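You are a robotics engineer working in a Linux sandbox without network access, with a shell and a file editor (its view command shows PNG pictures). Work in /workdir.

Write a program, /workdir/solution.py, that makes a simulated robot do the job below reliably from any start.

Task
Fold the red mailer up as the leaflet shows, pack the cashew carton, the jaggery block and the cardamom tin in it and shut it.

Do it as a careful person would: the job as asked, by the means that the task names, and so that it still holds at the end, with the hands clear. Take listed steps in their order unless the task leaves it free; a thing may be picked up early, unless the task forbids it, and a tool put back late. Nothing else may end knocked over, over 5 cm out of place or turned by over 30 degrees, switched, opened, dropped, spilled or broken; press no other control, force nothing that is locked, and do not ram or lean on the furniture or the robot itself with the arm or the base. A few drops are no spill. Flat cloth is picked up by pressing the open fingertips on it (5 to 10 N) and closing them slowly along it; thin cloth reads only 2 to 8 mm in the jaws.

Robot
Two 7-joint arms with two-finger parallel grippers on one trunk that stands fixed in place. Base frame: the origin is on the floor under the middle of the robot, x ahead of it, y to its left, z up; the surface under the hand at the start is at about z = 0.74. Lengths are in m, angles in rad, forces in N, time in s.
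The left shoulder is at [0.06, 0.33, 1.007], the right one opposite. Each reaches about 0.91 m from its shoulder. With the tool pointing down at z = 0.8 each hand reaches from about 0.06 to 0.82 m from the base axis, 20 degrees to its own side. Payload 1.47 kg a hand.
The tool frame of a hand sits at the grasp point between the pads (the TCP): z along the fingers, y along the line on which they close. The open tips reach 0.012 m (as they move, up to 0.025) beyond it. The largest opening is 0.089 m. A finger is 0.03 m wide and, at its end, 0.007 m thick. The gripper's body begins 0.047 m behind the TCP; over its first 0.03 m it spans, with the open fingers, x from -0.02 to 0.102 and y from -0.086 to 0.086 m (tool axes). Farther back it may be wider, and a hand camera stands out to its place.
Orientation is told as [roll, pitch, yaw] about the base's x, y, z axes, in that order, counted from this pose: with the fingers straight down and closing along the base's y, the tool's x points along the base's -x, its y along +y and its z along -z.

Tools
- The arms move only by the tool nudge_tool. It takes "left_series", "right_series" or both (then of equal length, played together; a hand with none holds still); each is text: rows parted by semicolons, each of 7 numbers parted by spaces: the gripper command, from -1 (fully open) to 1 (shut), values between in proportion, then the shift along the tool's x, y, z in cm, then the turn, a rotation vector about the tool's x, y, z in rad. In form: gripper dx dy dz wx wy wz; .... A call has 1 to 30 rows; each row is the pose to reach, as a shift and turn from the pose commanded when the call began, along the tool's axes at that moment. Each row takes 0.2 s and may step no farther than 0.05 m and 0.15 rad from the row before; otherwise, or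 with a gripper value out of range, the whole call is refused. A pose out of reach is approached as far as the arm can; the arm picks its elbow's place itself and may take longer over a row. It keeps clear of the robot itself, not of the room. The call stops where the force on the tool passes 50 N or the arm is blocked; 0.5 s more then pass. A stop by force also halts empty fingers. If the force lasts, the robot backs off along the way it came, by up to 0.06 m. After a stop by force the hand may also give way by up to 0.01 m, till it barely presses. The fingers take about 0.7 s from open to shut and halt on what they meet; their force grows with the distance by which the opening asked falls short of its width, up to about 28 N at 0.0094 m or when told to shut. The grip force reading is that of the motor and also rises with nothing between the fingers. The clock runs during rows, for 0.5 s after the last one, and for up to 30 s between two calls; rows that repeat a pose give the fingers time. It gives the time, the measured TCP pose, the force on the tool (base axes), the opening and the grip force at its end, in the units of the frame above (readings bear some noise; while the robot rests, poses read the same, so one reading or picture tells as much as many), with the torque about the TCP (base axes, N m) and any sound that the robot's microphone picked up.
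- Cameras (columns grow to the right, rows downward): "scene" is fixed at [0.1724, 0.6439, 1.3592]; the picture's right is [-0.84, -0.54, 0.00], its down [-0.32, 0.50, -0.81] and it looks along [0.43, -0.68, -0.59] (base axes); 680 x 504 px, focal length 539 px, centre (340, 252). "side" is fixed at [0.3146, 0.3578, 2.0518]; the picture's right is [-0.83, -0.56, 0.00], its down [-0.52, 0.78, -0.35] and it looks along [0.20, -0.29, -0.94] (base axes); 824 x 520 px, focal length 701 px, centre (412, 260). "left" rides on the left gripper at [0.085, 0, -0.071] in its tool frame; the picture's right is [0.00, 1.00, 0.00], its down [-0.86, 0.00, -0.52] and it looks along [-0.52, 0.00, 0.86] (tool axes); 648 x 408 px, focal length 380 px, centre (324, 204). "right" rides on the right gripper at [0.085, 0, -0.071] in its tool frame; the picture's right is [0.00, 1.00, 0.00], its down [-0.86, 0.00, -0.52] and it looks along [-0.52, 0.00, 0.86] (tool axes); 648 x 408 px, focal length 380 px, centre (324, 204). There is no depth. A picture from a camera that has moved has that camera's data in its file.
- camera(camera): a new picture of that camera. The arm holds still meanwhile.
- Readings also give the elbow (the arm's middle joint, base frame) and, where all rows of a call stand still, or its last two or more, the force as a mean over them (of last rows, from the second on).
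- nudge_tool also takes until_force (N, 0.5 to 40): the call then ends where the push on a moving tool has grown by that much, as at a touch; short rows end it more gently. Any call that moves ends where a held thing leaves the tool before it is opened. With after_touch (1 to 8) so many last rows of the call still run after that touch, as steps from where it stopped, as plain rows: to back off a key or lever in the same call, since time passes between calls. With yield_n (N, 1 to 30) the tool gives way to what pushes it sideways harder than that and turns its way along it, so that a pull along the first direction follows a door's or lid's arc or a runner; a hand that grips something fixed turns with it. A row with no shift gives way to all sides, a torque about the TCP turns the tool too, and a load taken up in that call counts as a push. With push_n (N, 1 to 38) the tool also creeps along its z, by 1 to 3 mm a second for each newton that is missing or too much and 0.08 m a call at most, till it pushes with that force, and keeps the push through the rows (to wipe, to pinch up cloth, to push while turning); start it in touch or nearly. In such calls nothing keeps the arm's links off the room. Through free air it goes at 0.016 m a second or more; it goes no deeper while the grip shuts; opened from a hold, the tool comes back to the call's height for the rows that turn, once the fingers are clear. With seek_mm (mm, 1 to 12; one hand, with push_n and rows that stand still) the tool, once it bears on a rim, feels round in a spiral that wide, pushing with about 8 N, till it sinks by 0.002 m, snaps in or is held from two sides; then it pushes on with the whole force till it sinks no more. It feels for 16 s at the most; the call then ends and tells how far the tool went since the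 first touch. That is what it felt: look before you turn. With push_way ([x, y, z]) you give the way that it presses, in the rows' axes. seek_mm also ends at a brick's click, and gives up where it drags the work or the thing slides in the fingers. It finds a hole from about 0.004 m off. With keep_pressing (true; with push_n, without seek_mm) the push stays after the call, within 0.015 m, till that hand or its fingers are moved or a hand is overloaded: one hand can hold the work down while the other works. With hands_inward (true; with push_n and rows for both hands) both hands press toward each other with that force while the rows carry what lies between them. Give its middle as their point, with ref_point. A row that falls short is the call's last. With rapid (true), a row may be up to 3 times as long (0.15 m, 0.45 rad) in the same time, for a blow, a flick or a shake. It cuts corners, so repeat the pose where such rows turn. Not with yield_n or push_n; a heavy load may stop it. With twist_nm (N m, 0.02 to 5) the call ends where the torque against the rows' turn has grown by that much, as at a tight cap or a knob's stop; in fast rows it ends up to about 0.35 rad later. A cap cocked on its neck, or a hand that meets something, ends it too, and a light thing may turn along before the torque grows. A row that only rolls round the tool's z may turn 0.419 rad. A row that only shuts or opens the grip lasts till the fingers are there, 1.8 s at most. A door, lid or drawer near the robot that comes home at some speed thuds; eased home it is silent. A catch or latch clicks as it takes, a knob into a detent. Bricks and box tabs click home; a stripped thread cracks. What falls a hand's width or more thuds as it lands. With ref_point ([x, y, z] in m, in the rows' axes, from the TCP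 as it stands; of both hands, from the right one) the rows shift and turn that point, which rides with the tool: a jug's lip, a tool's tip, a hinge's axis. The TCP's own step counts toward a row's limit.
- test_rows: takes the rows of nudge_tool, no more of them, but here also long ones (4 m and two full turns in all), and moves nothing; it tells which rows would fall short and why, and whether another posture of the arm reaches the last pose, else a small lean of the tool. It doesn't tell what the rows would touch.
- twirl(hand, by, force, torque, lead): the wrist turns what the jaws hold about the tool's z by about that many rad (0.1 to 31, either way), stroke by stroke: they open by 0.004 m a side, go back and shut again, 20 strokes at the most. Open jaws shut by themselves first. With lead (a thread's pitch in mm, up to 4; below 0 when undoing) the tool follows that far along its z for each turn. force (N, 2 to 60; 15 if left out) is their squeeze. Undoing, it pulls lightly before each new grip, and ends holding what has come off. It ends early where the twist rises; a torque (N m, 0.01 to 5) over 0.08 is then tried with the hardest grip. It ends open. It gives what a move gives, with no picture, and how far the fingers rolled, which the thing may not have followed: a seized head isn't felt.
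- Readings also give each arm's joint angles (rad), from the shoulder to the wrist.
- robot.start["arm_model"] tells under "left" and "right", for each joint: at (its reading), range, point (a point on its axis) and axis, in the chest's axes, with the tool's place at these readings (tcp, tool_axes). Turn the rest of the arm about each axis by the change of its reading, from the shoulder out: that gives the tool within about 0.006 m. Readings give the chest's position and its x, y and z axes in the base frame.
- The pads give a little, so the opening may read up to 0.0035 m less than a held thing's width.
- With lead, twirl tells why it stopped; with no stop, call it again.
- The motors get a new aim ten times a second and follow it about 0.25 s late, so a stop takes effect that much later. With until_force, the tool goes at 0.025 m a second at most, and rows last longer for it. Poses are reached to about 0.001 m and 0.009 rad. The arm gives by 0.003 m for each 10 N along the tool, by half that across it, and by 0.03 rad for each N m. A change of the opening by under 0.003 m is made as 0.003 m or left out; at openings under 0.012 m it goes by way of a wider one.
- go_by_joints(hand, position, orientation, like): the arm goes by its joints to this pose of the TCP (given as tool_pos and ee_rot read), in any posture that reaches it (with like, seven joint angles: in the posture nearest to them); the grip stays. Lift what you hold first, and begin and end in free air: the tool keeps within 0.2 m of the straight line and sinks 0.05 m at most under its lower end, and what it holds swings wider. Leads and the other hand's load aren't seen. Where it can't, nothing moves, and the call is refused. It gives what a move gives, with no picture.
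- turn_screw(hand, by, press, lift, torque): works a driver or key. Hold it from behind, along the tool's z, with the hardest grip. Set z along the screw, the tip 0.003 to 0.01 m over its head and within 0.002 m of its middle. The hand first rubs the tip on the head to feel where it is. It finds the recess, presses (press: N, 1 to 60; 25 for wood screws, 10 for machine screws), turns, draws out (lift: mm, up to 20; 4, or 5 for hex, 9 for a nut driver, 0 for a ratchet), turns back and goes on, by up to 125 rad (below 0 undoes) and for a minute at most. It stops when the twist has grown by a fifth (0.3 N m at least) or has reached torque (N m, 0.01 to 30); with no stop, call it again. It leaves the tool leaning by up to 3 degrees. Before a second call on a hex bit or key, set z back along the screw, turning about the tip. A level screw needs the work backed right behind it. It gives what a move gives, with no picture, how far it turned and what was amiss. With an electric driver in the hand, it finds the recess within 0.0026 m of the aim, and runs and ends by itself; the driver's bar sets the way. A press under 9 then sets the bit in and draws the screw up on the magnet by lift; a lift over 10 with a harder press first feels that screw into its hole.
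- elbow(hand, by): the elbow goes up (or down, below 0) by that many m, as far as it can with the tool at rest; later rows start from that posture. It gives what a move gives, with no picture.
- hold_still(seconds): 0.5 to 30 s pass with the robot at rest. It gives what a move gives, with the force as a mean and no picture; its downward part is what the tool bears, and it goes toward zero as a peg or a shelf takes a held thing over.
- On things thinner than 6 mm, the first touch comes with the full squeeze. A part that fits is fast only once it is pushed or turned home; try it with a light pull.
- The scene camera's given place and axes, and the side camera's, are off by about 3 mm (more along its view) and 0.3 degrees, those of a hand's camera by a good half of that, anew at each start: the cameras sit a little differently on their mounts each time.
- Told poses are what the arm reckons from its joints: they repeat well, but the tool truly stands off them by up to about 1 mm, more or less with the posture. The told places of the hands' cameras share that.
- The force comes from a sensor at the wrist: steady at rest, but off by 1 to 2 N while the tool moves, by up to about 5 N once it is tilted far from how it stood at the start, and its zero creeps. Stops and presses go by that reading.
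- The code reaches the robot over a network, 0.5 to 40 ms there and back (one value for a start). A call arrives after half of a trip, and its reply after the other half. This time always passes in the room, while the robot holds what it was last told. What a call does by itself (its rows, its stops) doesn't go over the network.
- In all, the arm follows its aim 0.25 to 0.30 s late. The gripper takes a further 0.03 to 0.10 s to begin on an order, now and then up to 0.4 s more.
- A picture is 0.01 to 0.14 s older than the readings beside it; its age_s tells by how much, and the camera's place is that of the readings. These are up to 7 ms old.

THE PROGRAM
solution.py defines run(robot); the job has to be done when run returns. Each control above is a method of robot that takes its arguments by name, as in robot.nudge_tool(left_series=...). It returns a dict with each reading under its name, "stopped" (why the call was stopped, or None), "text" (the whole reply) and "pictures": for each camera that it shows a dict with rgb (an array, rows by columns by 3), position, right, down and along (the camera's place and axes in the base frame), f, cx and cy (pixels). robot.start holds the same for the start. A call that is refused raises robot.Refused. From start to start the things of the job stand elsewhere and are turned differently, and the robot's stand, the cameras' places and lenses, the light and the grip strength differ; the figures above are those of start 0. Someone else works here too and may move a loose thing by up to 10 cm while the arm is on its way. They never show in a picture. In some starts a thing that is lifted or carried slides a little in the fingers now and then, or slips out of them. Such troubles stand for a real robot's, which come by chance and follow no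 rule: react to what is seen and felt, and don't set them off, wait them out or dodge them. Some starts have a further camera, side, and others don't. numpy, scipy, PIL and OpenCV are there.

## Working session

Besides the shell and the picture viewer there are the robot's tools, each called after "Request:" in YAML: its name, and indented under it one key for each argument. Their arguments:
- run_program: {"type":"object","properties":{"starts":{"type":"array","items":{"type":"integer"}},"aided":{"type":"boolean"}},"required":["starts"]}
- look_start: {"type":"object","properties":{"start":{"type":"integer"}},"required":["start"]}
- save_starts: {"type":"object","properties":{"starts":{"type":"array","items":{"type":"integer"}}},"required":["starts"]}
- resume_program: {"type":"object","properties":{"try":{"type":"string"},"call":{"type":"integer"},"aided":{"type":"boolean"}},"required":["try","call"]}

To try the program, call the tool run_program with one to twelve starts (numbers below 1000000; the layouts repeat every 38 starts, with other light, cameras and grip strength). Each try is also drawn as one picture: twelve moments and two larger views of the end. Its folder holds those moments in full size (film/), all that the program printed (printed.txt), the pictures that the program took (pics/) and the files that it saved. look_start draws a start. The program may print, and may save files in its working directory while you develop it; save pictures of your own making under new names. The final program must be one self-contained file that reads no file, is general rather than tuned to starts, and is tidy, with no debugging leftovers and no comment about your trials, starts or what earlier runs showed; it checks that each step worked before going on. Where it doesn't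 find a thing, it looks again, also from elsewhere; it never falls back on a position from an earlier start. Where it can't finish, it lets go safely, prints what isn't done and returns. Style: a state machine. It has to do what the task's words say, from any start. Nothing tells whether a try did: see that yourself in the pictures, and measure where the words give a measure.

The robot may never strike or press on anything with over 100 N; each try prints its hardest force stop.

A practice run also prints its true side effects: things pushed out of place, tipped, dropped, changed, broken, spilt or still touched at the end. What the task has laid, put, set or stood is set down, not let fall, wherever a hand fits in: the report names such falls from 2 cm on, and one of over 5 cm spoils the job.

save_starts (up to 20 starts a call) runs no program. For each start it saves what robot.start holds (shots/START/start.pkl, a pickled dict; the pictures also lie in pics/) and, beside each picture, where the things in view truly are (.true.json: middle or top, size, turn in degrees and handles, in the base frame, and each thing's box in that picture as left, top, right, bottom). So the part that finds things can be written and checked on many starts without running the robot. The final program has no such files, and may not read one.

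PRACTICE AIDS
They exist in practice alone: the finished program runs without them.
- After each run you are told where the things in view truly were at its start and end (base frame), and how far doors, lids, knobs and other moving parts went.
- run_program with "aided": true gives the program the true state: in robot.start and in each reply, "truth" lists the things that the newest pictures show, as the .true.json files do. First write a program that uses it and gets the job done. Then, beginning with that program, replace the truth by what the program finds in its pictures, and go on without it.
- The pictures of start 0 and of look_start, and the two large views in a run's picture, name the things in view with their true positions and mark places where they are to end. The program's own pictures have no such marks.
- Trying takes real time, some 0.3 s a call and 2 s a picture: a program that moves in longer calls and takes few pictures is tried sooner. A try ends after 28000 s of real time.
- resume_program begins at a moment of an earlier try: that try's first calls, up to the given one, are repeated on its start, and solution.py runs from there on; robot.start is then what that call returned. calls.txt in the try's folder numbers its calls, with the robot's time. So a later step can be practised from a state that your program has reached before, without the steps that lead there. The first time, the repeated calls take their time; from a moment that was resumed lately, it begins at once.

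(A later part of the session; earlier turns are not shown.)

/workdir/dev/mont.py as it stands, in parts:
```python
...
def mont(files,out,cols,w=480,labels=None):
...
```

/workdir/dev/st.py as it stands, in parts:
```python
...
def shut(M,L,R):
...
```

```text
truly, parts that move: red mailer front wall turns from 90 (shut) to 0 (open) degrees: 0 at the start, 0 to 135.6 on the way, 89.2 at the end; red mailer right front ear turns from 90 (shut) to 0 (open) degrees: -0 at the start, -2.4 to 152.9 on the way, 89.5 at the end; red mailer left front ear turns from 90 (shut) to 0 (open) degrees: -0 at the start, -2.4 to 152.7 on the way, 89.5 at the end; red mailer right inner wall turns from 90 (shut) to 0 (open) degrees: 0 at the start, 0 to 140.7 on the way, 96.7 at the end; red mailer right outer wall turns from 90 (shut) to 0 (open) degrees: -0 at the start, -0.3 to 90.5 on the way, 89.6 at the end; red mailer right wall top turns from 90 (shut) to 0 (open) degrees: 0 at the start, -2.7 to 87.6 on the way, 82.7 at the end; red mailer left outer wall turns from 90 (shut) to 0 (open) degrees: -0 at the start, -0 to 90.5 on the way, 89.6 at the end; red mailer back wall turns from 90 (shut) to 0 (open) degrees: -0 at the start, -0 to 91.1 on the way, 91.1 at the end
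The mailer is folded, packed and shut.

start 4106: the program ran to its end; ended at 787 s after 421 calls; force stops 0; side effects: none; picture: runs/070_start4106/film.png
truly, at the start (base frame, m): red mailer middle [0.579, 0.258, 0.741], turned -121.0 degrees; cashew carton middle [0.736, -0.127, 0.758], turned 66.0 degrees; red mailer inside top [0.583, 0.256, 0.743], turned -121.0 degrees; jaggery block middle [0.824, -0.161, 0.758], turned 73.0 degrees; cardamom tin middle [0.647, -0.094, 0.758], turned 69.0 degrees; red mailer right front ear middle [0.441, 0.206, 0.741], turned to -0.0 degrees (shut 90.0, open 0.0); red mailer right outer wall middle [0.513, 0.149, 0.741], turned to -0.0 degrees (shut 90.0, open 0.0); red mailer right wall top middle [0.494, 0.117, 0.741], turned to 0.0 degrees (shut 90.0, open 0.0); red mailer right inner wall middle [0.475, 0.086, 0.741], turned to 0.0 degrees (shut 90.0, open 0.0); red mailer front wall middle [0.5, 0.306, 0.741], turned to 0.0 degrees (shut 90.0, open 0.0); red mailer right back ear middle [0.598, 0.111, 0.741], turned to 0.0 degrees (shut 90.0, open 0.0); red mailer back wall middle [0.659, 0.21, 0.741], turned to -0.0 degrees (shut 90.0, open 0.0); red mailer left front ear middle [0.561, 0.405, 0.741], turned to -0.0 degrees (shut 90.0, open 0.0); folded red t-shirt middle [0.662, -0.519, 0.771], turned -89.0 degrees; red mailer left outer wall middle [0.645, 0.367, 0.741], turned to -0.0 degrees (shut 90.0, open 0.0); folded teal t-shirt middle [0.665, -0.515, 0.75], turned -91.0 degrees
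truly, at the end (base frame, m): red mailer middle [0.555, 0.207, 0.741], turned -87.0 degrees; red mailer left wall top middle [0.55, 0.297, 0.81], turned to 86.4 degrees (shut 90.0, open 0.0); red mailer left lid wing middle [0.551, 0.29, 0.782], turned to 89.1 degrees (shut 90.0, open 0.0); red mailer left outer wall middle [0.55, 0.301, 0.776], turned to 89.6 degrees (shut 90.0, open 0.0); red mailer left inner wall middle [0.55, 0.293, 0.776], turned to 93.0 degrees (shut 90.0, open 0.0); red mailer left front ear middle [0.517, 0.295, 0.775], turned to 89.5 degrees (shut 90.0, open 0.0); red mailer right wall top middle [0.56, 0.117, 0.81], turned to 85.5 degrees (shut 90.0, open 0.0); red mailer lid middle [0.555, 0.207, 0.807], turned to 91.2 degrees (shut 90.0, open 0.0); red mailer right front ear middle [0.527, 0.115, 0.775], turned to 89.5 degrees (shut 90.0, open 0.0); red mailer right lid wing middle [0.56, 0.125, 0.782], turned to 89.1 degrees (shut 90.0, open 0.0); red mailer right inner wall middle [0.559, 0.121, 0.777], turned to 93.9 degrees (shut 90.0, open 0.0); red mailer right outer wall middle [0.56, 0.114, 0.776], turned to 89.6 degrees (shut 90.0, open 0.0); red mailer tuck flap middle [0.498, 0.204, 0.774], turned to 88.4 degrees (shut 90.0, open 0.0); red mailer front wall middle [0.495, 0.204, 0.775], turned to 89.2 degrees (shut 90.0, open 0.0); red mailer back wall middle [0.613, 0.21, 0.776], turned to 91.1 degrees (shut 90.0, open 0.0); goods board middle [0.736, -0.127, 0.744], turned 69.0 degrees
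truly, parts that move: red mailer right front ear turns from 90 (shut) to 0 (open) degrees: -0 at the start, -4.9 to 152.1 on the way, 89.5 at the end; red mailer right outer wall turns from 90 (shut) to 0 (open) degrees: -0 at the start, -0.4 to 90.4 on the way, 89.6 at the end; red mailer right wall top turns from 90 (shut) to 0 (open) degrees: 0 at the start, -2.5 to 89.8 on the way, 85.5 at the end; red mailer right inner wall turns from 90 (shut) to 0 (open) degrees: 0 at the start, 0 to 140.8 on the way, 93.9 at the end; red mailer front wall turns from 90 (shut) to 0 (open) degrees: 0 at the start, 0 to 137.2 on the way, 89.2 at the end; red mailer right back ear turns from 90 (shut) to 0 (open) degrees: 0 at the start, -6.7 to 149.4 on the way, 89.5 at the end; red mailer back wall turns from 90 (shut) to 0 (open) degrees: -0 at the start, -0 to 91.1 on the way, 91.1 at the end; red mailer left front ear turns from 90 (shut) to 0 (open) degrees: -0 at the start, -4.9 to 150.8 on the way, 89.5 at the end
The mailer is folded, packed and shut.

start 5133: the program ran to its end; ended at 819 s after 435 calls; force stops 0; side effects: none; picture: runs/070_start5133/film.png
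truly, at the start (base frame, m): red mailer middle [0.572, 0.297, 0.741], turned -81.0 degrees; cashew carton middle [0.644, -0.183, 0.758], turned -151.0 degrees; red mailer inside top [0.576, 0.298, 0.743], turned -81.0 degrees; jaggery block middle [0.593, -0.102, 0.758], turned -144.0 degrees; cardamom tin middle [0.694, -0.264, 0.758], turned -148.0 degrees; red mailer front wall middle [0.48, 0.282, 0.741], turned to 0.0 degrees (shut 90.0, open 0.0); red mailer right front ear middle [0.5, 0.168, 0.741], turned to -0.0 degrees (shut 90.0, open 0.0); goods board middle [0.644, -0.183, 0.744], turned -148.0 degrees; red mailer left front ear middle [0.463, 0.397, 0.741], turned to -0.0 degrees (shut 90.0, open 0.0); red mailer right outer wall middle [0.592, 0.171, 0.741], turned to -0.0 degrees (shut 90.0, open 0.0); red mailer right wall top middle [0.598, 0.134, 0.741], turned to 0.0 degrees (shut 90.0, open 0.0); red mailer left outer wall middle [0.552, 0.423, 0.741], turned to -0.0 degrees (shut 90.0, open 0.0); red mailer right inner wall middle [0.604, 0.098, 0.741], turned to 0.0 degrees (shut 90.0, open 0.0); red mailer left wall top middle [0.546, 0.46, 0.741], turned to 0.0 degrees (shut 90.0, open 0.0); red mailer back wall middle [0.664, 0.312, 0.741], turned to -0.0 degrees (shut 90.0, open 0.0); red mailer left inner wall middle [0.54, 0.496, 0.741], turned to 0.0 degrees (shut 90.0, open 0.0)
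truly, at the end (base frame, m): red mailer middle [0.557, 0.19, 0.741], turned -86.0 degrees; red mailer left wall top middle [0.55, 0.28, 0.81], turned to 86.1 degrees (shut 90.0, open 0.0); red mailer left lid wing middle [0.552, 0.273, 0.782], turned to 89.1 degrees (shut 90.0, open 0.0); red mailer left outer wall middle [0.55, 0.284, 0.776], turned to 89.6 degrees (shut 90.0, open 0.0); red mailer left inner wall middle [0.551, 0.277, 0.776], turned to 93.3 degrees (shut 90.0, open 0.0); red mailer right wall top middle [0.563, 0.1, 0.81], turned to 81.0 degrees (shut 90.0, open 0.0); red mailer lid middle [0.557, 0.19, 0.807], turned to 91.2 degrees (shut 90.0, open 0.0); red mailer right front ear middle [0.531, 0.098, 0.775], turned to 89.5 degrees (shut 90.0, open 0.0); red mailer right lid wing middle [0.564, 0.108, 0.782], turned to 89.1 degrees (shut 90.0, open 0.0); red mailer right inner wall middle [0.563, 0.104, 0.777], turned to 98.3 degrees (shut 90.0, open 0.0); red mailer tuck flap middle [0.501, 0.186, 0.774], turned to 88.4 degrees (shut 90.0, open 0.0); red mailer front wall middle [0.498, 0.186, 0.775], turned to 89.2 degrees (shut 90.0, open 0.0); red mailer right outer wall middle [0.564, 0.097, 0.776], turned to 89.7 degrees (shut 90.0, open 0.0); red mailer back wall middle [0.615, 0.195, 0.776], turned to 91.1 degrees (shut 90.0, open 0.0); goods board middle [0.644, -0.183, 0.744], turned -148.0 degrees
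truly, parts that move: red mailer front wall turns from 90 (shut) to 0 (open) degrees: 0 at the start, 0 to 136.6 on the way, 89.2 at the end; red mailer right front ear turns from 90 (shut) to 0 (open) degrees: -0 at the start, -4 to 152.9 on the way, 89.5 at the end; red mailer left front ear turns from 90 (shut) to 0 (open) degrees: -0 at the start, -4 to 151.4 on the way, 89.5 at the end; red mailer right outer wall turns from 90 (shut) to 0 (open) degrees: -0 at the start, -0 to 90.4 on the way, 89.7 at the end; red mailer right wall top turns from 90 (shut) to 0 (open) degrees: 0 at the start, -2.7 to 85.4 on the way, 81 at the end; red mailer left outer wall turns from 90 (shut) to 0 (open) degrees: -0 at the start, -0 to 90.4 on the way, 89.6 at the end; red mailer right inner wall turns from 90 (shut) to 0 (open) degrees: 0 at the start, 0 to 141 on the way, 98.3 at the end; red mailer left wall top turns from 90 (shut) to 0 (open) degrees: 0 at the start, -2.8 to 87.3 on the way, 86.1 at the end
raise_front: stopped in row 8 (right hand): the arm was blocked (hand on something outside); the commanded pose is now the measured one
The mailer is folded, packed and shut.

start 6160: the program ran to its end; ended at 816 s after 422 calls; force stops 0; side effects: none; picture: runs/070_start6160/film.png
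truly, at the start (base frame, m): red mailer middle [0.604, 0.241, 0.741], turned -49.0 degrees; cashew carton middle [0.692, -0.076, 0.758], turned 73.0 degrees; red mailer inside top [0.607, 0.243, 0.743], turned -49.0 degrees; jaggery block middle [0.784, -0.1, 0.758], turned 80.0 degrees; cardamom tin middle [0.6, -0.052, 0.758], turned 76.0 degrees; red mailer left front ear middle [0.459, 0.269, 0.741], turned to -0.0 degrees (shut 90.0, open 0.0); red mailer front wall middle [0.534, 0.18, 0.741], turned to 0.0 degrees (shut 90.0, open 0.0); folded red t-shirt middle [0.612, -0.569, 0.771], turned -89.0 degrees; red mailer left outer wall middle [0.521, 0.337, 0.741], turned to -0.0 degrees (shut 90.0, open 0.0); red mailer left wall top middle [0.496, 0.365, 0.741], turned to 0.0 degrees (shut 90.0, open 0.0); red mailer left inner wall middle [0.472, 0.393, 0.741], turned to 0.0 degrees (shut 90.0, open 0.0); folded teal t-shirt middle [0.615, -0.565, 0.75], turned -91.0 degrees; red mailer right front ear middle [0.611, 0.093, 0.741], turned to -0.0 degrees (shut 90.0, open 0.0); red mailer left back ear middle [0.597, 0.389, 0.741], turned to 0.0 degrees (shut 90.0, open 0.0); red mailer back wall middle [0.675, 0.302, 0.741], turned to -0.0 degrees (shut 90.0, open 0.0); red mailer right outer wall middle [0.687, 0.144, 0.741], turned to -0.0 degrees (shut 90.0, open 0.0)
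truly, at the end (base frame, m): red mailer middle [0.553, 0.255, 0.741], turned -85.0 degrees; red mailer left wall top middle [0.546, 0.345, 0.81], turned to 87.7 degrees (shut 90.0, open 0.0); red mailer left lid wing middle [0.547, 0.337, 0.782], turned to 89.1 degrees (shut 90.0, open 0.0); red mailer left outer wall middle [0.546, 0.348, 0.776], turned to 89.6 degrees (shut 90.0, open 0.0); red mailer left inner wall middle [0.546, 0.341, 0.776], turned to 91.7 degrees (shut 90.0, open 0.0); red mailer right wall top middle [0.561, 0.165, 0.81], turned to 83.9 degrees (shut 90.0, open 0.0); red mailer lid middle [0.554, 0.255, 0.807], turned to 91.2 degrees (shut 90.0, open 0.0); red mailer right front ear middle [0.528, 0.162, 0.775], turned to 89.5 degrees (shut 90.0, open 0.0); red mailer right lid wing middle [0.561, 0.173, 0.782], turned to 89.1 degrees (shut 90.0, open 0.0); red mailer right inner wall middle [0.561, 0.169, 0.777], turned to 95.5 degrees (shut 90.0, open 0.0); red mailer tuck flap middle [0.497, 0.25, 0.774], turned to 88.5 degrees (shut 90.0, open 0.0); red mailer front wall middle [0.494, 0.25, 0.775], turned to 89.2 degrees (shut 90.0, open 0.0); red mailer right outer wall middle [0.561, 0.162, 0.776], turned to 89.6 degrees (shut 90.0, open 0.0); red mailer back wall middle [0.612, 0.26, 0.776], turned to 91.1 degrees (shut 90.0, open 0.0); goods board middle [0.692, -0.076, 0.744], turned 76.0 degrees; blue napkin middle [0.793, 0.619, 0.754], its own corners [[0.814, 0.649, 0.741], [0.868, 0.597, 0.742], [0.84, 0.567, 0.749], [0.701, 0.701, 0.741]], 33% lying open
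truly, parts that move: red mailer left front ear turns from 90 (shut) to 0 (open) degrees: -0 at the start, -4.4 to 153.7 on the way, 89.5 at the end; red mailer front wall turns from 90 (shut) to 0 (open) degrees: 0 at the start, 0 to 136.9 on the way, 89.2 at the end; red mailer left outer wall turns from 90 (shut) to 0 (open) degrees: -0 at the start, -0 to 90.5 on the way, 89.6 at the end; red mailer left wall top turns from 90 (shut) to 0 (open) degrees: 0 at the start, -2.8 to 89 on the way, 87.7 at the end; red mailer left inner wall turns from 90 (shut) to 0 (open) degrees: 0 at the start, 0 to 140.6 on the way, 91.7 at the end; red mailer right front ear turns from 90 (shut) to 0 (open) degrees: -0 at the start, -4.4 to 153.2 on the way, 89.5 at the end; red mailer left back ear turns from 90 (shut) to 0 (open) degrees: 0 at the start, 0 to 146.8 on the way, 89.5 at the end; red mailer back wall turns from 90 (shut) to 0 (open) degrees: -0 at the start, -0 to 91.1 on the way, 91.1 at the end
crease_tuck: the left hand cannot get there
letting go: the left hand cannot get there
The mailer is folded, packed and shut.

start 7187: the program ran to its end; ended at 758 s after 397 calls; force stops 0; side effects: none; picture: runs/070_start7187/film.png
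truly, at the start (base frame, m): red mailer middle [0.49, 0.022, 0.741], turned -107.0 degrees; cashew carton middle [0.565, -0.359, 0.758], turned 44.0 degrees; red mailer inside top [0.494, 0.021, 0.743], turned -107.0 degrees; jaggery block middle [0.635, -0.424, 0.758], turned 51.0 degrees; cardamom tin middle [0.495, -0.295, 0.758], turned 47.0 degrees; goods board middle [0.565, -0.359, 0.744], turned 47.0 degrees; red mailer front wall middle [0.401, 0.05, 0.741], turned to 0.0 degrees (shut 90.0, open 0.0); red mailer right inner wall middle [0.429, -0.171, 0.741], turned to 0.0 degrees (shut 90.0, open 0.0); red mailer left front ear middle [0.437, 0.16, 0.741], turned to -0.0 degrees (shut 90.0, open 0.0); red mailer right front ear middle [0.367, -0.062, 0.741], turned to -0.0 degrees (shut 90.0, open 0.0); red mailer right wall top middle [0.44, -0.136, 0.741], turned to 0.0 degrees (shut 90.0, open 0.0); red mailer left outer wall middle [0.528, 0.143, 0.741], turned to -0.0 degrees (shut 90.0, open 0.0); red mailer right outer wall middle [0.452, -0.1, 0.741], turned to -0.0 degrees (shut 90.0, open 0.0); red mailer left wall top middle [0.539, 0.179, 0.741], turned to 0.0 degrees (shut 90.0, open 0.0); red mailer back wall middle [0.579, -0.006, 0.741], turned to -0.0 degrees (shut 90.0, open 0.0); red mailer right back ear middle [0.542, -0.117, 0.741], turned to 0.0 degrees (shut 90.0, open 0.0)
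truly, at the end (base frame, m): red mailer middle [0.551, 0.08, 0.741], turned -87.0 degrees; red mailer left wall top middle [0.547, 0.17, 0.81], turned to 86.6 degrees (shut 90.0, open 0.0); red mailer left lid wing middle [0.548, 0.163, 0.782], turned to 89.1 degrees (shut 90.0, open 0.0); red mailer left outer wall middle [0.546, 0.174, 0.776], turned to 89.6 degrees (shut 90.0, open 0.0); red mailer left inner wall middle [0.547, 0.166, 0.776], turned to 92.8 degrees (shut 90.0, open 0.0); red mailer right wall top middle [0.556, -0.01, 0.81], turned to 83.8 degrees (shut 90.0, open 0.0); red mailer lid middle [0.552, 0.08, 0.807], turned to 91.2 degrees (shut 90.0, open 0.0); red mailer right front ear middle [0.523, -0.012, 0.775], turned to 89.5 degrees (shut 90.0, open 0.0); red mailer right lid wing middle [0.557, -0.002, 0.782], turned to 89.1 degrees (shut 90.0, open 0.0); red mailer right inner wall middle [0.556, -0.006, 0.777], turned to 95.6 degrees (shut 90.0, open 0.0); red mailer right outer wall middle [0.556, -0.013, 0.776], turned to 89.6 degrees (shut 90.0, open 0.0); red mailer tuck flap middle [0.495, 0.077, 0.774], turned to 88.4 degrees (shut 90.0, open 0.0); red mailer front wall middle [0.492, 0.077, 0.775], turned to 89.2 degrees (shut 90.0, open 0.0); red mailer back wall middle [0.61, 0.083, 0.776], turned to 91.1 degrees (shut 90.0, open 0.0); blue napkin middle [0.743, 0.469, 0.754], its own corners [[0.764, 0.499, 0.741], [0.818, 0.447, 0.742], [0.79, 0.417, 0.749], [0.651, 0.551, 0.741]], 33% lying open; goods board middle [0.565, -0.359, 0.744], turned 47.0 degrees
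truly, parts that move: red mailer front wall turns from 90 (shut) to 0 (open) degrees: 0 at the start, 0 to 137.7 on the way, 89.2 at the end; red mailer right inner wall turns from 90 (shut) to 0 (open) degrees: 0 at the start, 0 to 140.7 on the way, 95.6 at the end; red mailer left front ear turns from 90 (shut) to 0 (open) degrees: -0 at the start, -5.8 to 154.1 on the way, 89.5 at the end; red mailer right front ear turns from 90 (shut) to 0 (open) degrees: -0 at the start, -5.8 to 152.6 on the way, 89.5 at the end; red mailer right wall top turns from 90 (shut) to 0 (open) degrees: 0 at the start, -2.6 to 88.3 on the way, 83.8 at the end; red mailer left outer wall turns from 90 (shut) to 0 (open) degrees: -0 at the start, -0 to 90.5 on the way, 89.6 at the end; red mailer right outer wall turns from 90 (shut) to 0 (open) degrees: -0 at the start, -0.5 to 90.5 on the way, 89.6 at the end; red mailer left wall top turns from 90 (shut) to 0 (open) degrees: 0 at the start, -2.9 to 88.1 on the way, 86.6 at the end
The mailer is folded, packed and shut.

start 8214: the program ran to its end; ended at 744 s after 389 calls; force stops 0; side effects: none; picture: runs/070_start8214/film.png
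truly, at the start (base frame, m): red mailer middle [0.449, 0.205, 0.741], turned -86.0 degrees; cashew carton middle [0.645, -0.242, 0.758], turned 166.0 degrees; red mailer inside top [0.453, 0.205, 0.743], turned -86.0 degrees; jaggery block middle [0.663, -0.148, 0.758], turned 173.0 degrees; cardamom tin middle [0.628, -0.335, 0.758], turned 169.0 degrees; red mailer right outer wall middle [0.458, 0.078, 0.741], turned to -0.0 degrees (shut 90.0, open 0.0); red mailer front wall middle [0.357, 0.199, 0.741], turned to 0.0 degrees (shut 90.0, open 0.0); red mailer right front ear middle [0.366, 0.083, 0.741], turned to -0.0 degrees (shut 90.0, open 0.0); red mailer right wall top middle [0.46, 0.04, 0.741], turned to 0.0 degrees (shut 90.0, open 0.0); red mailer back wall middle [0.542, 0.211, 0.741], turned to -0.0 degrees (shut 90.0, open 0.0); red mailer right back ear middle [0.549, 0.095, 0.741], turned to 0.0 degrees (shut 90.0, open 0.0); red mailer right inner wall middle [0.463, 0.004, 0.741], turned to 0.0 degrees (shut 90.0, open 0.0); red mailer left outer wall middle [0.44, 0.332, 0.741], turned to -0.0 degrees (shut 90.0, open 0.0); red mailer left front ear middle [0.35, 0.315, 0.741], turned to -0.0 degrees (shut 90.0, open 0.0); red mailer left back ear middle [0.533, 0.327, 0.741], turned to 0.0 degrees (shut 90.0, open 0.0); goods board middle [0.645, -0.242, 0.744], turned 169.0 degrees
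truly, at the end (base frame, m): red mailer middle [0.556, 0.131, 0.741], turned -86.0 degrees; red mailer left wall top middle [0.55, 0.221, 0.81], turned to 86.6 degrees (shut 90.0, open 0.0); red mailer left lid wing middle [0.551, 0.213, 0.782], turned to 89.1 degrees (shut 90.0, open 0.0); red mailer left outer wall middle [0.55, 0.224, 0.776], turned to 89.6 degrees (shut 90.0, open 0.0); red mailer left inner wall middle [0.55, 0.217, 0.776], turned to 92.8 degrees (shut 90.0, open 0.0); red mailer right wall top middle [0.561, 0.041, 0.81], turned to 82.9 degrees (shut 90.0, open 0.0); red mailer lid middle [0.556, 0.131, 0.807], turned to 91.2 degrees (shut 90.0, open 0.0); red mailer right front ear middle [0.528, 0.039, 0.775], turned to 89.5 degrees (shut 90.0, open 0.0); red mailer right lid wing middle [0.562, 0.049, 0.782], turned to 89.1 degrees (shut 90.0, open 0.0); red mailer right inner wall middle [0.561, 0.045, 0.777], turned to 96.5 degrees (shut 90.0, open 0.0); red mailer right outer wall middle [0.562, 0.038, 0.776], turned to 89.6 degrees (shut 90.0, open 0.0); red mailer tuck flap middle [0.499, 0.127, 0.774], turned to 88.5 degrees (shut 90.0, open 0.0); red mailer front wall middle [0.496, 0.127, 0.775], turned to 89.2 degrees (shut 90.0, open 0.0); red mailer back wall middle [0.614, 0.135, 0.776], turned to 91.1 degrees (shut 90.0, open 0.0); blue napkin middle [0.692, 0.519, 0.754], its own corners [[0.714, 0.55, 0.741], [0.767, 0.498, 0.742], [0.74, 0.467, 0.749], [0.6, 0.602, 0.741]], 33% lying open; goods board middle [0.645, -0.242, 0.744], turned 169.0 degrees
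truly, parts that move: red mailer right outer wall turns from 90 (shut) to 0 (open) degrees: -0 at the start, -0.1 to 90.5 on the way, 89.6 at the end; red mailer front wall turns from 90 (shut) to 0 (open) degrees: 0 at the start, 0 to 137.6 on the way, 89.2 at the end; red mailer right front ear turns from 90 (shut) to 0 (open) degrees: -0 at the start, -5.6 to 152.7 on the way, 89.5 at the end; red mailer right wall top turns from 90 (shut) to 0 (open) degrees: 0 at the start, -2.7 to 87.3 on the way, 82.9 at the end; red mailer back wall turns from 90 (shut) to 0 (open) degrees: -0 at the start, -0 to 91.1 on the way, 91.1 at the end; red mailer right back ear turns from 90 (shut) to 0 (open) degrees: 0 at the start, -7.7 to 149.6 on the way, 89.5 at the end; red mailer right inner wall turns from 90 (shut) to 0 (open) degrees: 0 at the start, 0 to 140.7 on the way, 96.5 at the end; red mailer left outer wall turns from 90 (shut) to 0 (open) degrees: -0 at the start, -0 to 90.5 on the way, 89.6 at the end
The mailer is folded, packed and shut.

start 9241: the program ran to its end; ended at 790 s after 423 calls; force stops 0; side effects: none; picture: runs/070_start9241/film.png
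truly, at the start (base frame, m): red mailer middle [0.459, 0.155, 0.741], turned -101.0 degrees; cashew carton middle [0.502, -0.255, 0.758], turned 67.0 degrees; red mailer inside top [0.463, 0.154, 0.743], turned -101.0 degrees; jaggery block middle [0.591, -0.288, 0.758], turned 74.0 degrees; cardamom tin middle [0.413, -0.222, 0.758], turned 70.0 degrees; goods board middle [0.502, -0.255, 0.744], turned 70.0 degrees; red mailer front wall middle [0.368, 0.173, 0.741], turned to 0.0 degrees (shut 90.0, open 0.0); red mailer right outer wall middle [0.435, 0.03, 0.741], turned to -0.0 degrees (shut 90.0, open 0.0); red mailer back wall middle [0.551, 0.138, 0.741], turned to -0.0 degrees (shut 90.0, open 0.0); red mailer right front ear middle [0.347, 0.058, 0.741], turned to -0.0 degrees (shut 90.0, open 0.0); red mailer right back ear middle [0.527, 0.024, 0.741], turned to 0.0 degrees (shut 90.0, open 0.0); red mailer right wall top middle [0.428, -0.007, 0.741], turned to 0.0 degrees (shut 90.0, open 0.0); red mailer left outer wall middle [0.483, 0.28, 0.741], turned to -0.0 degrees (shut 90.0, open 0.0); red mailer left front ear middle [0.391, 0.287, 0.741], turned to -0.0 degrees (shut 90.0, open 0.0); red mailer left back ear middle [0.571, 0.252, 0.741], turned to 0.0 degrees (shut 90.0, open 0.0); red mailer right inner wall middle [0.421, -0.043, 0.741], turned to 0.0 degrees (shut 90.0, open 0.0)
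truly, at the end (base frame, m): red mailer middle [0.547, 0.076, 0.741], turned -87.0 degrees; red mailer left wall top middle [0.542, 0.166, 0.81], turned to 87.0 degrees (shut 90.0, open 0.0); red mailer left lid wing middle [0.543, 0.159, 0.782], turned to 89.1 degrees (shut 90.0, open 0.0); red mailer left outer wall middle [0.542, 0.17, 0.776], turned to 89.6 degrees (shut 90.0, open 0.0); red mailer left inner wall middle [0.542, 0.162, 0.776], turned to 92.4 degrees (shut 90.0, open 0.0); red mailer right wall top middle [0.551, -0.014, 0.81], turned to 85.9 degrees (shut 90.0, open 0.0); red mailer lid middle [0.547, 0.076, 0.807], turned to 91.2 degrees (shut 90.0, open 0.0); red mailer right lid wing middle [0.552, -0.006, 0.782], turned to 89.1 degrees (shut 90.0, open 0.0); red mailer right front ear middle [0.518, -0.016, 0.775], turned to 89.5 degrees (shut 90.0, open 0.0); red mailer right inner wall middle [0.551, -0.01, 0.777], turned to 93.5 degrees (shut 90.0, open 0.0); red mailer right outer wall middle [0.552, -0.017, 0.776], turned to 89.6 degrees (shut 90.0, open 0.0); red mailer back wall middle [0.605, 0.079, 0.776], turned to 91.1 degrees (shut 90.0, open 0.0); red mailer tuck flap middle [0.49, 0.073, 0.774], turned to 88.4 degrees (shut 90.0, open 0.0); red mailer front wall middle [0.487, 0.073, 0.775], turned to 89.2 degrees (shut 90.0, open 0.0); goods board middle [0.502, -0.255, 0.744], turned 70.0 degrees; mailer leaflet middle [0.931, 0.09, 0.873], turned -91.0 degrees
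truly, parts that move: red mailer front wall turns from 90 (shut) to 0 (open) degrees: 0 at the start, 0 to 137.3 on the way, 89.2 at the end; red mailer right outer wall turns from 90 (shut) to 0 (open) degrees: -0 at the start, -0.1 to 90.5 on the way, 89.6 at the end; red mailer back wall turns from 90 (shut) to 0 (open) degrees: -0 at the start, -0 to 91.1 on the way, 91.1 at the end; red mailer right front ear turns from 90 (shut) to 0 (open) degrees: -0 at the start, -5 to 152.3 on the way, 89.5 at the end; red mailer right back ear turns from 90 (shut) to 0 (open) degrees: 0 at the start, -8 to 150.5 on the way, 89.5 at the end; red mailer right wall top turns from 90 (shut) to 0 (open) degrees: 0 at the start, -2.7 to 89.9 on the way, 85.9 at the end; red mailer left outer wall turns from 90 (shut) to 0 (open) degrees: -0 at the start, -0 to 90.5 on the way, 89.6 at the end; red mailer left front ear turns from 90 (shut) to 0 (open) degrees: -0 at the start, -5 to 153.1 on the way, 89.5 at the end
pack: what the hand held slipped out
The mailer is folded, packed and shut.

start 10268: the program ran to its end; ended at 808 s after 429 calls; force stops 0; side effects: none; picture: runs/070_start10268/film.png
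truly, at the start (base frame, m): red mailer middle [0.537, 0.168, 0.741], turned -70.0 degrees; cashew carton middle [0.575, -0.195, 0.758], turned -128.0 degrees; red mailer inside top [0.541, 0.169, 0.743], turned -70.0 degrees; jaggery block middle [0.498, -0.141, 0.758], turned -121.0 degrees; cardamom tin middle [0.653, -0.25, 0.758], turned -125.0 degrees; red mailer front wall middle [0.45, 0.136, 0.741], turned to 0.0 degrees (shut 90.0, open 0.0); goods board middle [0.575, -0.195, 0.744], turned -125.0 degrees; red mailer left front ear middle [0.412, 0.246, 0.741], turned to -0.0 degrees (shut 90.0, open 0.0); red mailer right front ear middle [0.491, 0.027, 0.741], turned to -0.0 degrees (shut 90.0, open 0.0); red mailer left outer wall middle [0.494, 0.288, 0.741], turned to -0.0 degrees (shut 90.0, open 0.0); red mailer right outer wall middle [0.581, 0.048, 0.741], turned to -0.0 degrees (shut 90.0, open 0.0); red mailer left wall top middle [0.481, 0.323, 0.741], turned to 0.0 degrees (shut 90.0, open 0.0); red mailer back wall middle [0.625, 0.199, 0.741], turned to -0.0 degrees (shut 90.0, open 0.0); red mailer right wall top middle [0.594, 0.013, 0.741], turned to 0.0 degrees (shut 90.0, open 0.0); red mailer left inner wall middle [0.469, 0.357, 0.741], turned to 0.0 degrees (shut 90.0, open 0.0); red mailer left back ear middle [0.584, 0.308, 0.741], turned to 0.0 degrees (shut 90.0, open 0.0)
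truly, at the end (base frame, m): red mailer middle [0.546, 0.166, 0.741], turned -86.0 degrees; red mailer left wall top middle [0.539, 0.256, 0.81], turned to 83.7 degrees (shut 90.0, open 0.0); red mailer left lid wing middle [0.541, 0.249, 0.782], turned to 89.1 degrees (shut 90.0, open 0.0); red mailer left outer wall middle [0.539, 0.26, 0.776], turned to 89.6 degrees (shut 90.0, open 0.0); red mailer left inner wall middle [0.539, 0.253, 0.777], turned to 95.7 degrees (shut 90.0, open 0.0); red mailer right wall top middle [0.552, 0.076, 0.81], turned to 82.7 degrees (shut 90.0, open 0.0); red mailer lid middle [0.546, 0.166, 0.807], turned to 91.2 degrees (shut 90.0, open 0.0); red mailer right front ear middle [0.519, 0.074, 0.775], turned to 89.5 degrees (shut 90.0, open 0.0); red mailer right lid wing middle [0.553, 0.084, 0.782], turned to 89.1 degrees (shut 90.0, open 0.0); red mailer right inner wall middle [0.552, 0.08, 0.777], turned to 96.6 degrees (shut 90.0, open 0.0); red mailer right outer wall middle [0.553, 0.073, 0.776], turned to 89.6 degrees (shut 90.0, open 0.0); red mailer back wall middle [0.604, 0.171, 0.776], turned to 91.1 degrees (shut 90.0, open 0.0); red mailer tuck flap middle [0.489, 0.162, 0.774], turned to 88.4 degrees (shut 90.0, open 0.0); red mailer front wall middle [0.486, 0.162, 0.775], turned to 89.2 degrees (shut 90.0, open 0.0); goods board middle [0.575, -0.195, 0.744], turned -125.0 degrees; blue napkin middle [0.792, 0.619, 0.754], its own corners [[0.814, 0.65, 0.741], [0.867, 0.598, 0.742], [0.84, 0.567, 0.749], [0.7, 0.702, 0.741]], 33% lying open
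truly, parts that move: red mailer front wall turns from 90 (shut) to 0 (open) degrees: 0 at the start, 0 to 138.6 on the way, 89.2 at the end; red mailer left front ear turns from 90 (shut) to 0 (open) degrees: -0 at the start, -7.5 to 154 on the way, 89.5 at the end; red mailer right front ear turns from 90 (shut) to 0 (open) degrees: -0 at the start, -7.5 to 153 on the way, 89.5 at the end; red mailer left outer wall turns from 90 (shut) to 0 (open) degrees: -0 at the start, -0 to 90.5 on the way, 89.6 at the end; red mailer right outer wall turns from 90 (shut) to 0 (open) degrees: -0 at the start, -0 to 90.5 on the way, 89.6 at the end; red mailer left wall top turns from 90 (shut) to 0 (open) degrees: 0 at the start, -2.8 to 84.9 on the way, 83.7 at the end; red mailer back wall turns from 90 (shut) to 0 (open) degrees: -0 at the start, -0 to 91.1 on the way, 91.1 at the end; red mailer right wall top turns from 90 (shut) to 0 (open) degrees: 0 at the start, -2.6 to 87.1 on the way, 82.7 at the end
pack: what the hand held slipped out
The mailer is folded, packed and shut.

start 11295: the program ran to its end; ended at 744 s after 391 calls; force stops 0; side effects: none; picture: runs/070_start11295/film.png
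truly, at the start (base frame, m): red mailer middle [0.394, 0.206, 0.741], turned -105.0 degrees; cashew carton middle [0.575, -0.175, 0.758], turned -96.0 degrees; red mailer inside top [0.398, 0.205, 0.743], turned -105.0 degrees; jaggery block middle [0.48, -0.17, 0.758], turned -89.0 degrees; cardamom tin middle [0.67, -0.181, 0.758], turned -93.0 degrees; red mailer back wall middle [0.484, 0.183, 0.741], turned to -0.0 degrees (shut 90.0, open 0.0); red mailer right back ear middle [0.453, 0.071, 0.741], turned to 0.0 degrees (shut 90.0, open 0.0); red mailer right outer wall middle [0.362, 0.083, 0.741], turned to -0.0 degrees (shut 90.0, open 0.0); goods board middle [0.575, -0.175, 0.744], turned -93.0 degrees; red mailer front wall middle [0.304, 0.229, 0.741], turned to 0.0 degrees (shut 90.0, open 0.0); red mailer lid middle [0.572, 0.16, 0.741], turned to -0.0 degrees (shut 90.0, open 0.0); red mailer right wall top middle [0.352, 0.047, 0.741], turned to 0.0 degrees (shut 90.0, open 0.0); red mailer left back ear middle [0.512, 0.296, 0.741], turned to 0.0 degrees (shut 90.0, open 0.0); red mailer left outer wall middle [0.426, 0.33, 0.741], turned to -0.0 degrees (shut 90.0, open 0.0); red mailer right lid wing middle [0.546, 0.056, 0.741], turned to 0.0 degrees (shut 90.0, open 0.0); red mailer right front ear middle [0.276, 0.117, 0.741], turned to -0.0 degrees (shut 90.0, open 0.0)
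truly, at the end (base frame, m): red mailer middle [0.557, 0.131, 0.741], turned -88.0 degrees; red mailer left wall top middle [0.554, 0.221, 0.81], turned to 86.7 degrees (shut 90.0, open 0.0); red mailer left lid wing middle [0.555, 0.213, 0.782], turned to 89.1 degrees (shut 90.0, open 0.0); red mailer left outer wall middle [0.554, 0.224, 0.776], turned to 89.6 degrees (shut 90.0, open 0.0); red mailer left inner wall middle [0.554, 0.217, 0.776], turned to 92.7 degrees (shut 90.0, open 0.0); red mailer right wall top middle [0.559, 0.041, 0.81], turned to 85.6 degrees (shut 90.0, open 0.0); red mailer lid middle [0.557, 0.131, 0.807], turned to 91.2 degrees (shut 90.0, open 0.0); red mailer right front ear middle [0.526, 0.04, 0.775], turned to 89.5 degrees (shut 90.0, open 0.0); red mailer right lid wing middle [0.56, 0.048, 0.782], turned to 89.1 degrees (shut 90.0, open 0.0); red mailer right inner wall middle [0.559, 0.044, 0.777], turned to 93.8 degrees (shut 90.0, open 0.0); red mailer right outer wall middle [0.559, 0.037, 0.776], turned to 89.6 degrees (shut 90.0, open 0.0); red mailer tuck flap middle [0.5, 0.129, 0.774], turned to 88.4 degrees (shut 90.0, open 0.0); red mailer front wall middle [0.497, 0.129, 0.775], turned to 89.2 degrees (shut 90.0, open 0.0); red mailer back wall middle [0.615, 0.132, 0.776], turned to 91.1 degrees (shut 90.0, open 0.0); goods board middle [0.575, -0.175, 0.744], turned -93.0 degrees; blue napkin middle [0.692, 0.619, 0.754], its own corners [[0.714, 0.65, 0.741], [0.767, 0.598, 0.742], [0.74, 0.567, 0.749], [0.6, 0.702, 0.741]], 33% lying open
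truly, parts that move: red mailer back wall turns from 90 (shut) to 0 (open) degrees: -0 at the start, -0 to 91.1 on the way, 91.1 at the end; red mailer right back ear turns from 90 (shut) to 0 (open) degrees: 0 at the start, -7.6 to 149.3 on the way, 89.5 at the end; red mailer right outer wall turns from 90 (shut) to 0 (open) degrees: -0 at the start, -0.5 to 90.5 on the way, 89.6 at the end; red mailer front wall turns from 90 (shut) to 0 (open) degrees: 0 at the start, 0 to 138.1 on the way, 89.2 at the end; red mailer lid turns from 90 (shut) to 0 (open) degrees: -0 at the start, -4.6 to 91.2 on the way, 91.2 at the end; red mailer right wall top turns from 90 (shut) to 0 (open) degrees: 0 at the start, -2.7 to 89.7 on the way, 85.6 at the end; red mailer left back ear turns from 90 (shut) to 0 (open) degrees: 0 at the start, -7.6 to 151.2 on the way, 89.5 at the end; red mailer left outer wall turns from 90 (shut) to 0 (open) degrees: -0 at the start, -0 to 90.5 on the way, 89.6 at the end
The mailer is folded, packed and shut.

start 12322: the program ran to its end; ended at 843 s after 457 calls; force stops 1, the hardest at 50 N; side effects: none; picture: runs/070_start12322/film.png
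truly, at the start (base frame, m): red mailer middle [0.433, 0.117, 0.741], turned -126.0 degrees; cashew carton middle [0.534, -0.223, 0.758], turned -72.0 degrees; red mailer inside top [0.436, 0.115, 0.743], turned -126.0 degrees; jaggery block middle [0.446, -0.257, 0.758], turned -65.0 degrees; cardamom tin middle [0.623, -0.189, 0.758], turned -69.0 degrees; goods board middle [0.534, -0.223, 0.744], turned -69.0 degrees; red mailer back wall middle [0.509, 0.063, 0.741], turned to -0.0 degrees (shut 90.0, open 0.0); red mailer front wall middle [0.358, 0.171, 0.741], turned to 0.0 degrees (shut 90.0, open 0.0); red mailer left outer wall middle [0.507, 0.221, 0.741], turned to -0.0 degrees (shut 90.0, open 0.0); red mailer right outer wall middle [0.359, 0.014, 0.741], turned to -0.0 degrees (shut 90.0, open 0.0); red mailer left back ear middle [0.575, 0.159, 0.741], turned to 0.0 degrees (shut 90.0, open 0.0); red mailer right back ear middle [0.44, -0.03, 0.741], turned to 0.0 degrees (shut 90.0, open 0.0); red mailer left front ear middle [0.426, 0.265, 0.741], turned to -0.0 degrees (shut 90.0, open 0.0); red mailer left wall top middle [0.529, 0.252, 0.741], turned to 0.0 degrees (shut 90.0, open 0.0); red mailer right front ear middle [0.291, 0.076, 0.741], turned to -0.0 degrees (shut 90.0, open 0.0); red mailer lid middle [0.583, 0.01, 0.741], turned to -0.0 degrees (shut 90.0, open 0.0)
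truly, at the end (base frame, m): red mailer middle [0.554, 0.101, 0.741], turned -87.0 degrees; red mailer left wall top middle [0.549, 0.191, 0.81], turned to 87.1 degrees (shut 90.0, open 0.0); red mailer left lid wing middle [0.55, 0.183, 0.782], turned to 89.1 degrees (shut 90.0, open 0.0); red mailer left outer wall middle [0.549, 0.194, 0.776], turned to 89.6 degrees (shut 90.0, open 0.0); red mailer left inner wall middle [0.549, 0.187, 0.776], turned to 92.3 degrees (shut 90.0, open 0.0); red mailer right wall top middle [0.56, 0.011, 0.81], turned to 85.8 degrees (shut 90.0, open 0.0); red mailer lid middle [0.555, 0.101, 0.807], turned to 91.2 degrees (shut 90.0, open 0.0); red mailer right front ear middle [0.527, 0.009, 0.775], turned to 89.5 degrees (shut 90.0, open 0.0); red mailer right lid wing middle [0.56, 0.019, 0.782], turned to 89.1 degrees (shut 90.0, open 0.0); red mailer right inner wall middle [0.56, 0.015, 0.777], turned to 93.5 degrees (shut 90.0, open 0.0); red mailer right outer wall middle [0.56, 0.008, 0.776], turned to 89.6 degrees (shut 90.0, open 0.0); red mailer tuck flap middle [0.498, 0.098, 0.774], turned to 88.5 degrees (shut 90.0, open 0.0); red mailer front wall middle [0.495, 0.097, 0.775], turned to 89.2 degrees (shut 90.0, open 0.0); red mailer back wall middle [0.613, 0.104, 0.776], turned to 91.1 degrees (shut 90.0, open 0.0); goods board middle [0.534, -0.223, 0.744], turned -69.0 degrees; blue napkin middle [0.692, 0.519, 0.754], its own corners [[0.714, 0.55, 0.741], [0.767, 0.498, 0.742], [0.74, 0.467, 0.749], [0.6, 0.602, 0.741]], 33% lying open
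truly, parts that move: red mailer back wall turns from 90 (shut) to 0 (open) degrees: -0 at the start, -0 to 91.1 on the way, 91.1 at the end; red mailer front wall turns from 90 (shut) to 0 (open) degrees: 0 at the start, 0 to 138.8 on the way, 89.2 at the end; red mailer left outer wall turns from 90 (shut) to 0 (open) degrees: -0 at the start, -0 to 90.4 on the way, 89.6 at the end; red mailer right outer wall turns from 90 (shut) to 0 (open) degrees: -0 at the start, -0.2 to 90.5 on the way, 89.6 at the end; red mailer left back ear turns from 90 (shut) to 0 (open) degrees: 0 at the start, -7 to 150.2 on the way, 89.5 at the end; red mailer right back ear turns from 90 (shut) to 0 (open) degrees: 0 at the start, -7 to 148.9 on the way, 89.5 at the end; red mailer left front ear turns from 90 (shut) to 0 (open) degrees: -0 at the start, -8.1 to 151.6 on the way, 89.5 at the end; red mailer left wall top turns from 90 (shut) to 0 (open) degrees: 0 at the start, -2.7 to 88.7 on the way, 87.1 at the end
fold_right_ears: stopped in row 11 (left hand): the force on the tool passed its limit at 50 N (the readings are from after the stop); the commanded pose is now the measured one
pack: what the hand held slipped out
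The mailer is folded, packed and shut.
```

View /workdir/runs/070_start12322/film.png

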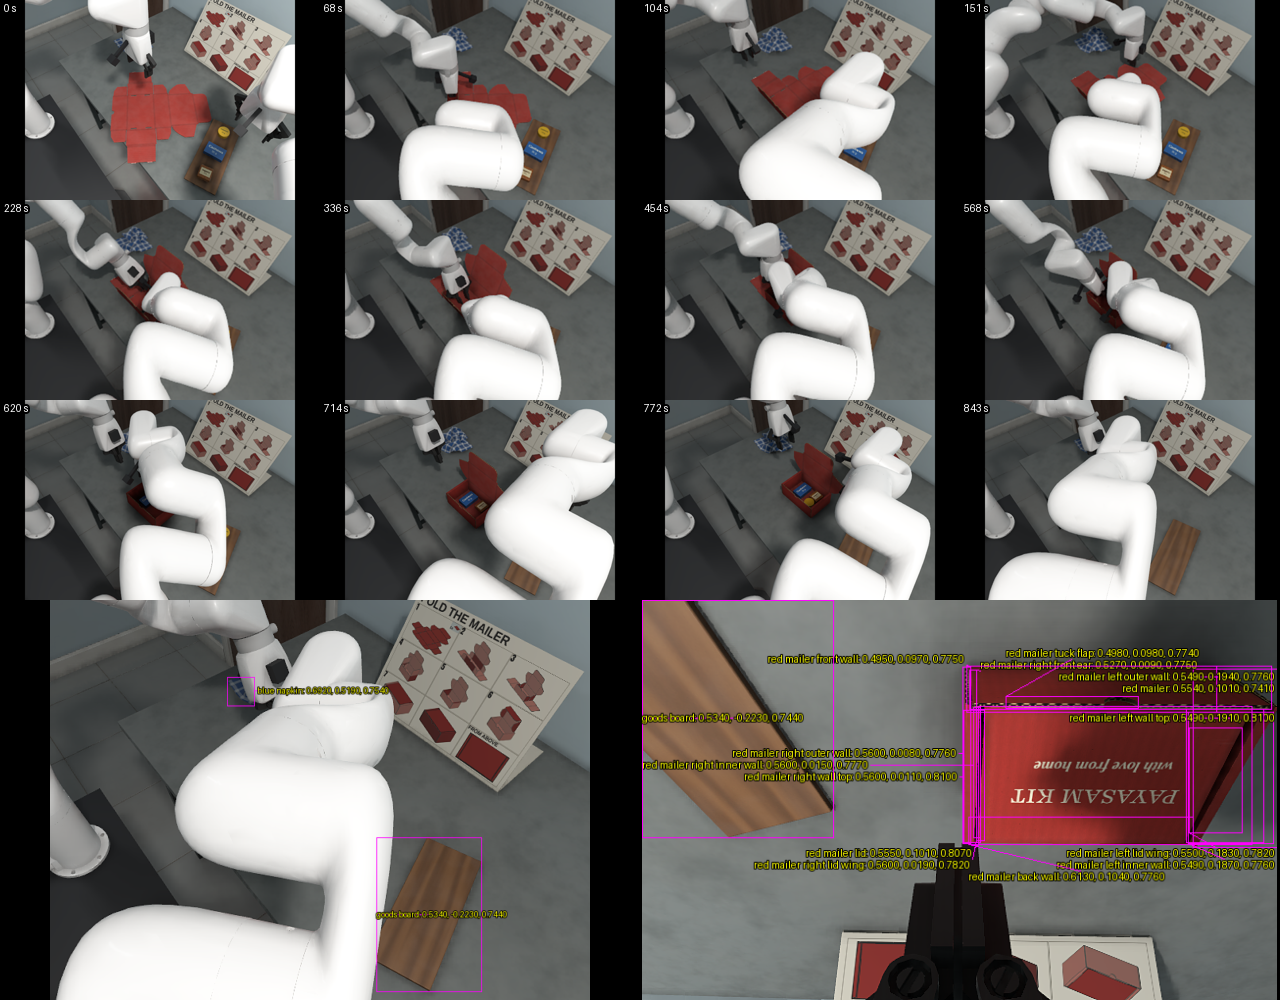

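```bash
cd /workdir; cp solution.py /tmp/final_070.py; ls runs/070_start12322 runs/070_start12322/film; ls runs/070_start12322/pics | tail -50 | tr '\n' ' '; tail -60 runs/070_start12322/calls.txt | cut -c1-120 | head -30; cat dev/mont.py
```

```text
runs/070_start12322:
calls.txt
film
film.png
pics
printed.txt
solution.py

runs/070_start12322/film:
00_0s.png
01_68s.png
02_104s.png
03_151s.png
04_228s.png
05_336s.png
06_454s.png
07_568s.png
08_620s.png
09_714s.png
10_772s.png
11_843s.png
412_scene.json 412_scene.png 413_side.json 413_side.png 415_right.json 415_right.png 418_right.json 418_right.png 425_left.json 425_left.png 426_right.json 426_right.png 427_scene.json 427_scene.png 428_side.json 428_side.png 436_right.json 436_right.png 437_left.json 437_left.png 438_right.json 438_right.png 439_scene.json 439_scene.png 440_side.json 440_side.png 453_left.json 453_left.png 454_right.json 454_right.png 455_scene.json 455_scene.png 456_side.json 456_side.png 476_left.json 476_left.png 477_right.json 477_right.png 478_scene.json 478_scene.png 479_side.json 479_side.png 489_left.json 489_left.png 490_right.json 490_right.png 491_scene.json 491_scene.png 492_side.json 492_side.png 398 737.6 s nudge_tool
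399 738.6 s nudge_tool
400 740.1 s nudge_tool
401 741.3 s nudge_tool
402 741.3 s camera
403 741.4 s camera
404 741.5 s camera
405 741.5 s camera
406 741.6 s camera
407 746.7 s nudge_tool
408 747.7 s nudge_tool
409 749.2 s nudge_tool
410 752.0 s nudge_tool
411 754.6 s nudge_tool
412 756.7 s nudge_tool
413 758.5 s nudge_tool
414 763.4 s nudge_tool
415 765.5 s nudge_tool
416 766.8 s nudge_tool
417 770.3 s nudge_tool
418 772.3 s nudge_tool
419 772.3 s camera
420 772.4 s camera
421 772.4 s camera
422 772.5 s camera
423 778.7 s nudge_tool
424 782.2 s nudge_tool
425 784.2 s nudge_tool
426 786.9 s nudge_tool
427 787.9 s nudge_tool
import sys,cv2,numpy as np
def mont(files,out,cols,w=480,labels=None):
    ims=[]
    for i,f in enumerate(files):
        im=cv2.imread(f) if isinstance(f,str) else f
        h=int(w*0.72)
        sc=min(w/im.shape[1],h/im.shape[0])
        im=cv2.resize(im,None,fx=sc,fy=sc,interpolation=cv2.INTER_AREA if sc<1 else cv2.INTER_CUBIC)
        c=np.zeros((h,w,3),np.uint8); c[:im.shape[0],:im.shape[1]]=im[:h,:w]
        cv2.putText(c,labels[i] if labels else (f[-24:] if isinstance(f,str) else str(i)),(3,14),0,0.45,(0,255,255),1)
        ims.append(c)
    while len(ims)%cols: ims.append(np.zeros_like(ims[0]))
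    cv2.imwrite(out,np.vstack([np.hstack(ims[i:i+cols]) for i in range(0,len(ims),cols)]))
if __name__=='__main__':
    mont(sys.argv[4:],sys.argv[1],int(sys.argv[2]),int(sys.argv[3]))
```

```bash
cd /workdir && cat > dev/ends.py <<'E'
import sys,glob,re
sys.path.insert(0,'dev')
from mont import mont
run=sys.argv[1]
A=[];B=[];L=[]
for d in sorted(glob.glob(f'runs/{run}_start*'),key=lambda d:int(d.split('start')[1])):
    r=sorted(glob.glob(d+'/pics/*_right.png')); l=sorted(glob.glob(d+'/pics/*_left.png'))
    n=[int(re.findall(r'(\d+)_left',f)[0]) for f in l]
    f=lambda k:f'{d}/pics/{k+1:03d}_right.png'
    A.append(f(n[-4])); B.append(f(n[-1])); L.append(d.split('start')[1])
mont(A,'/tmp/inside.png',4,400,L); mont(B,'/tmp/shut.png',4,400,L)
E
python3 dev/ends.py 070
```

```text
(no output)
```

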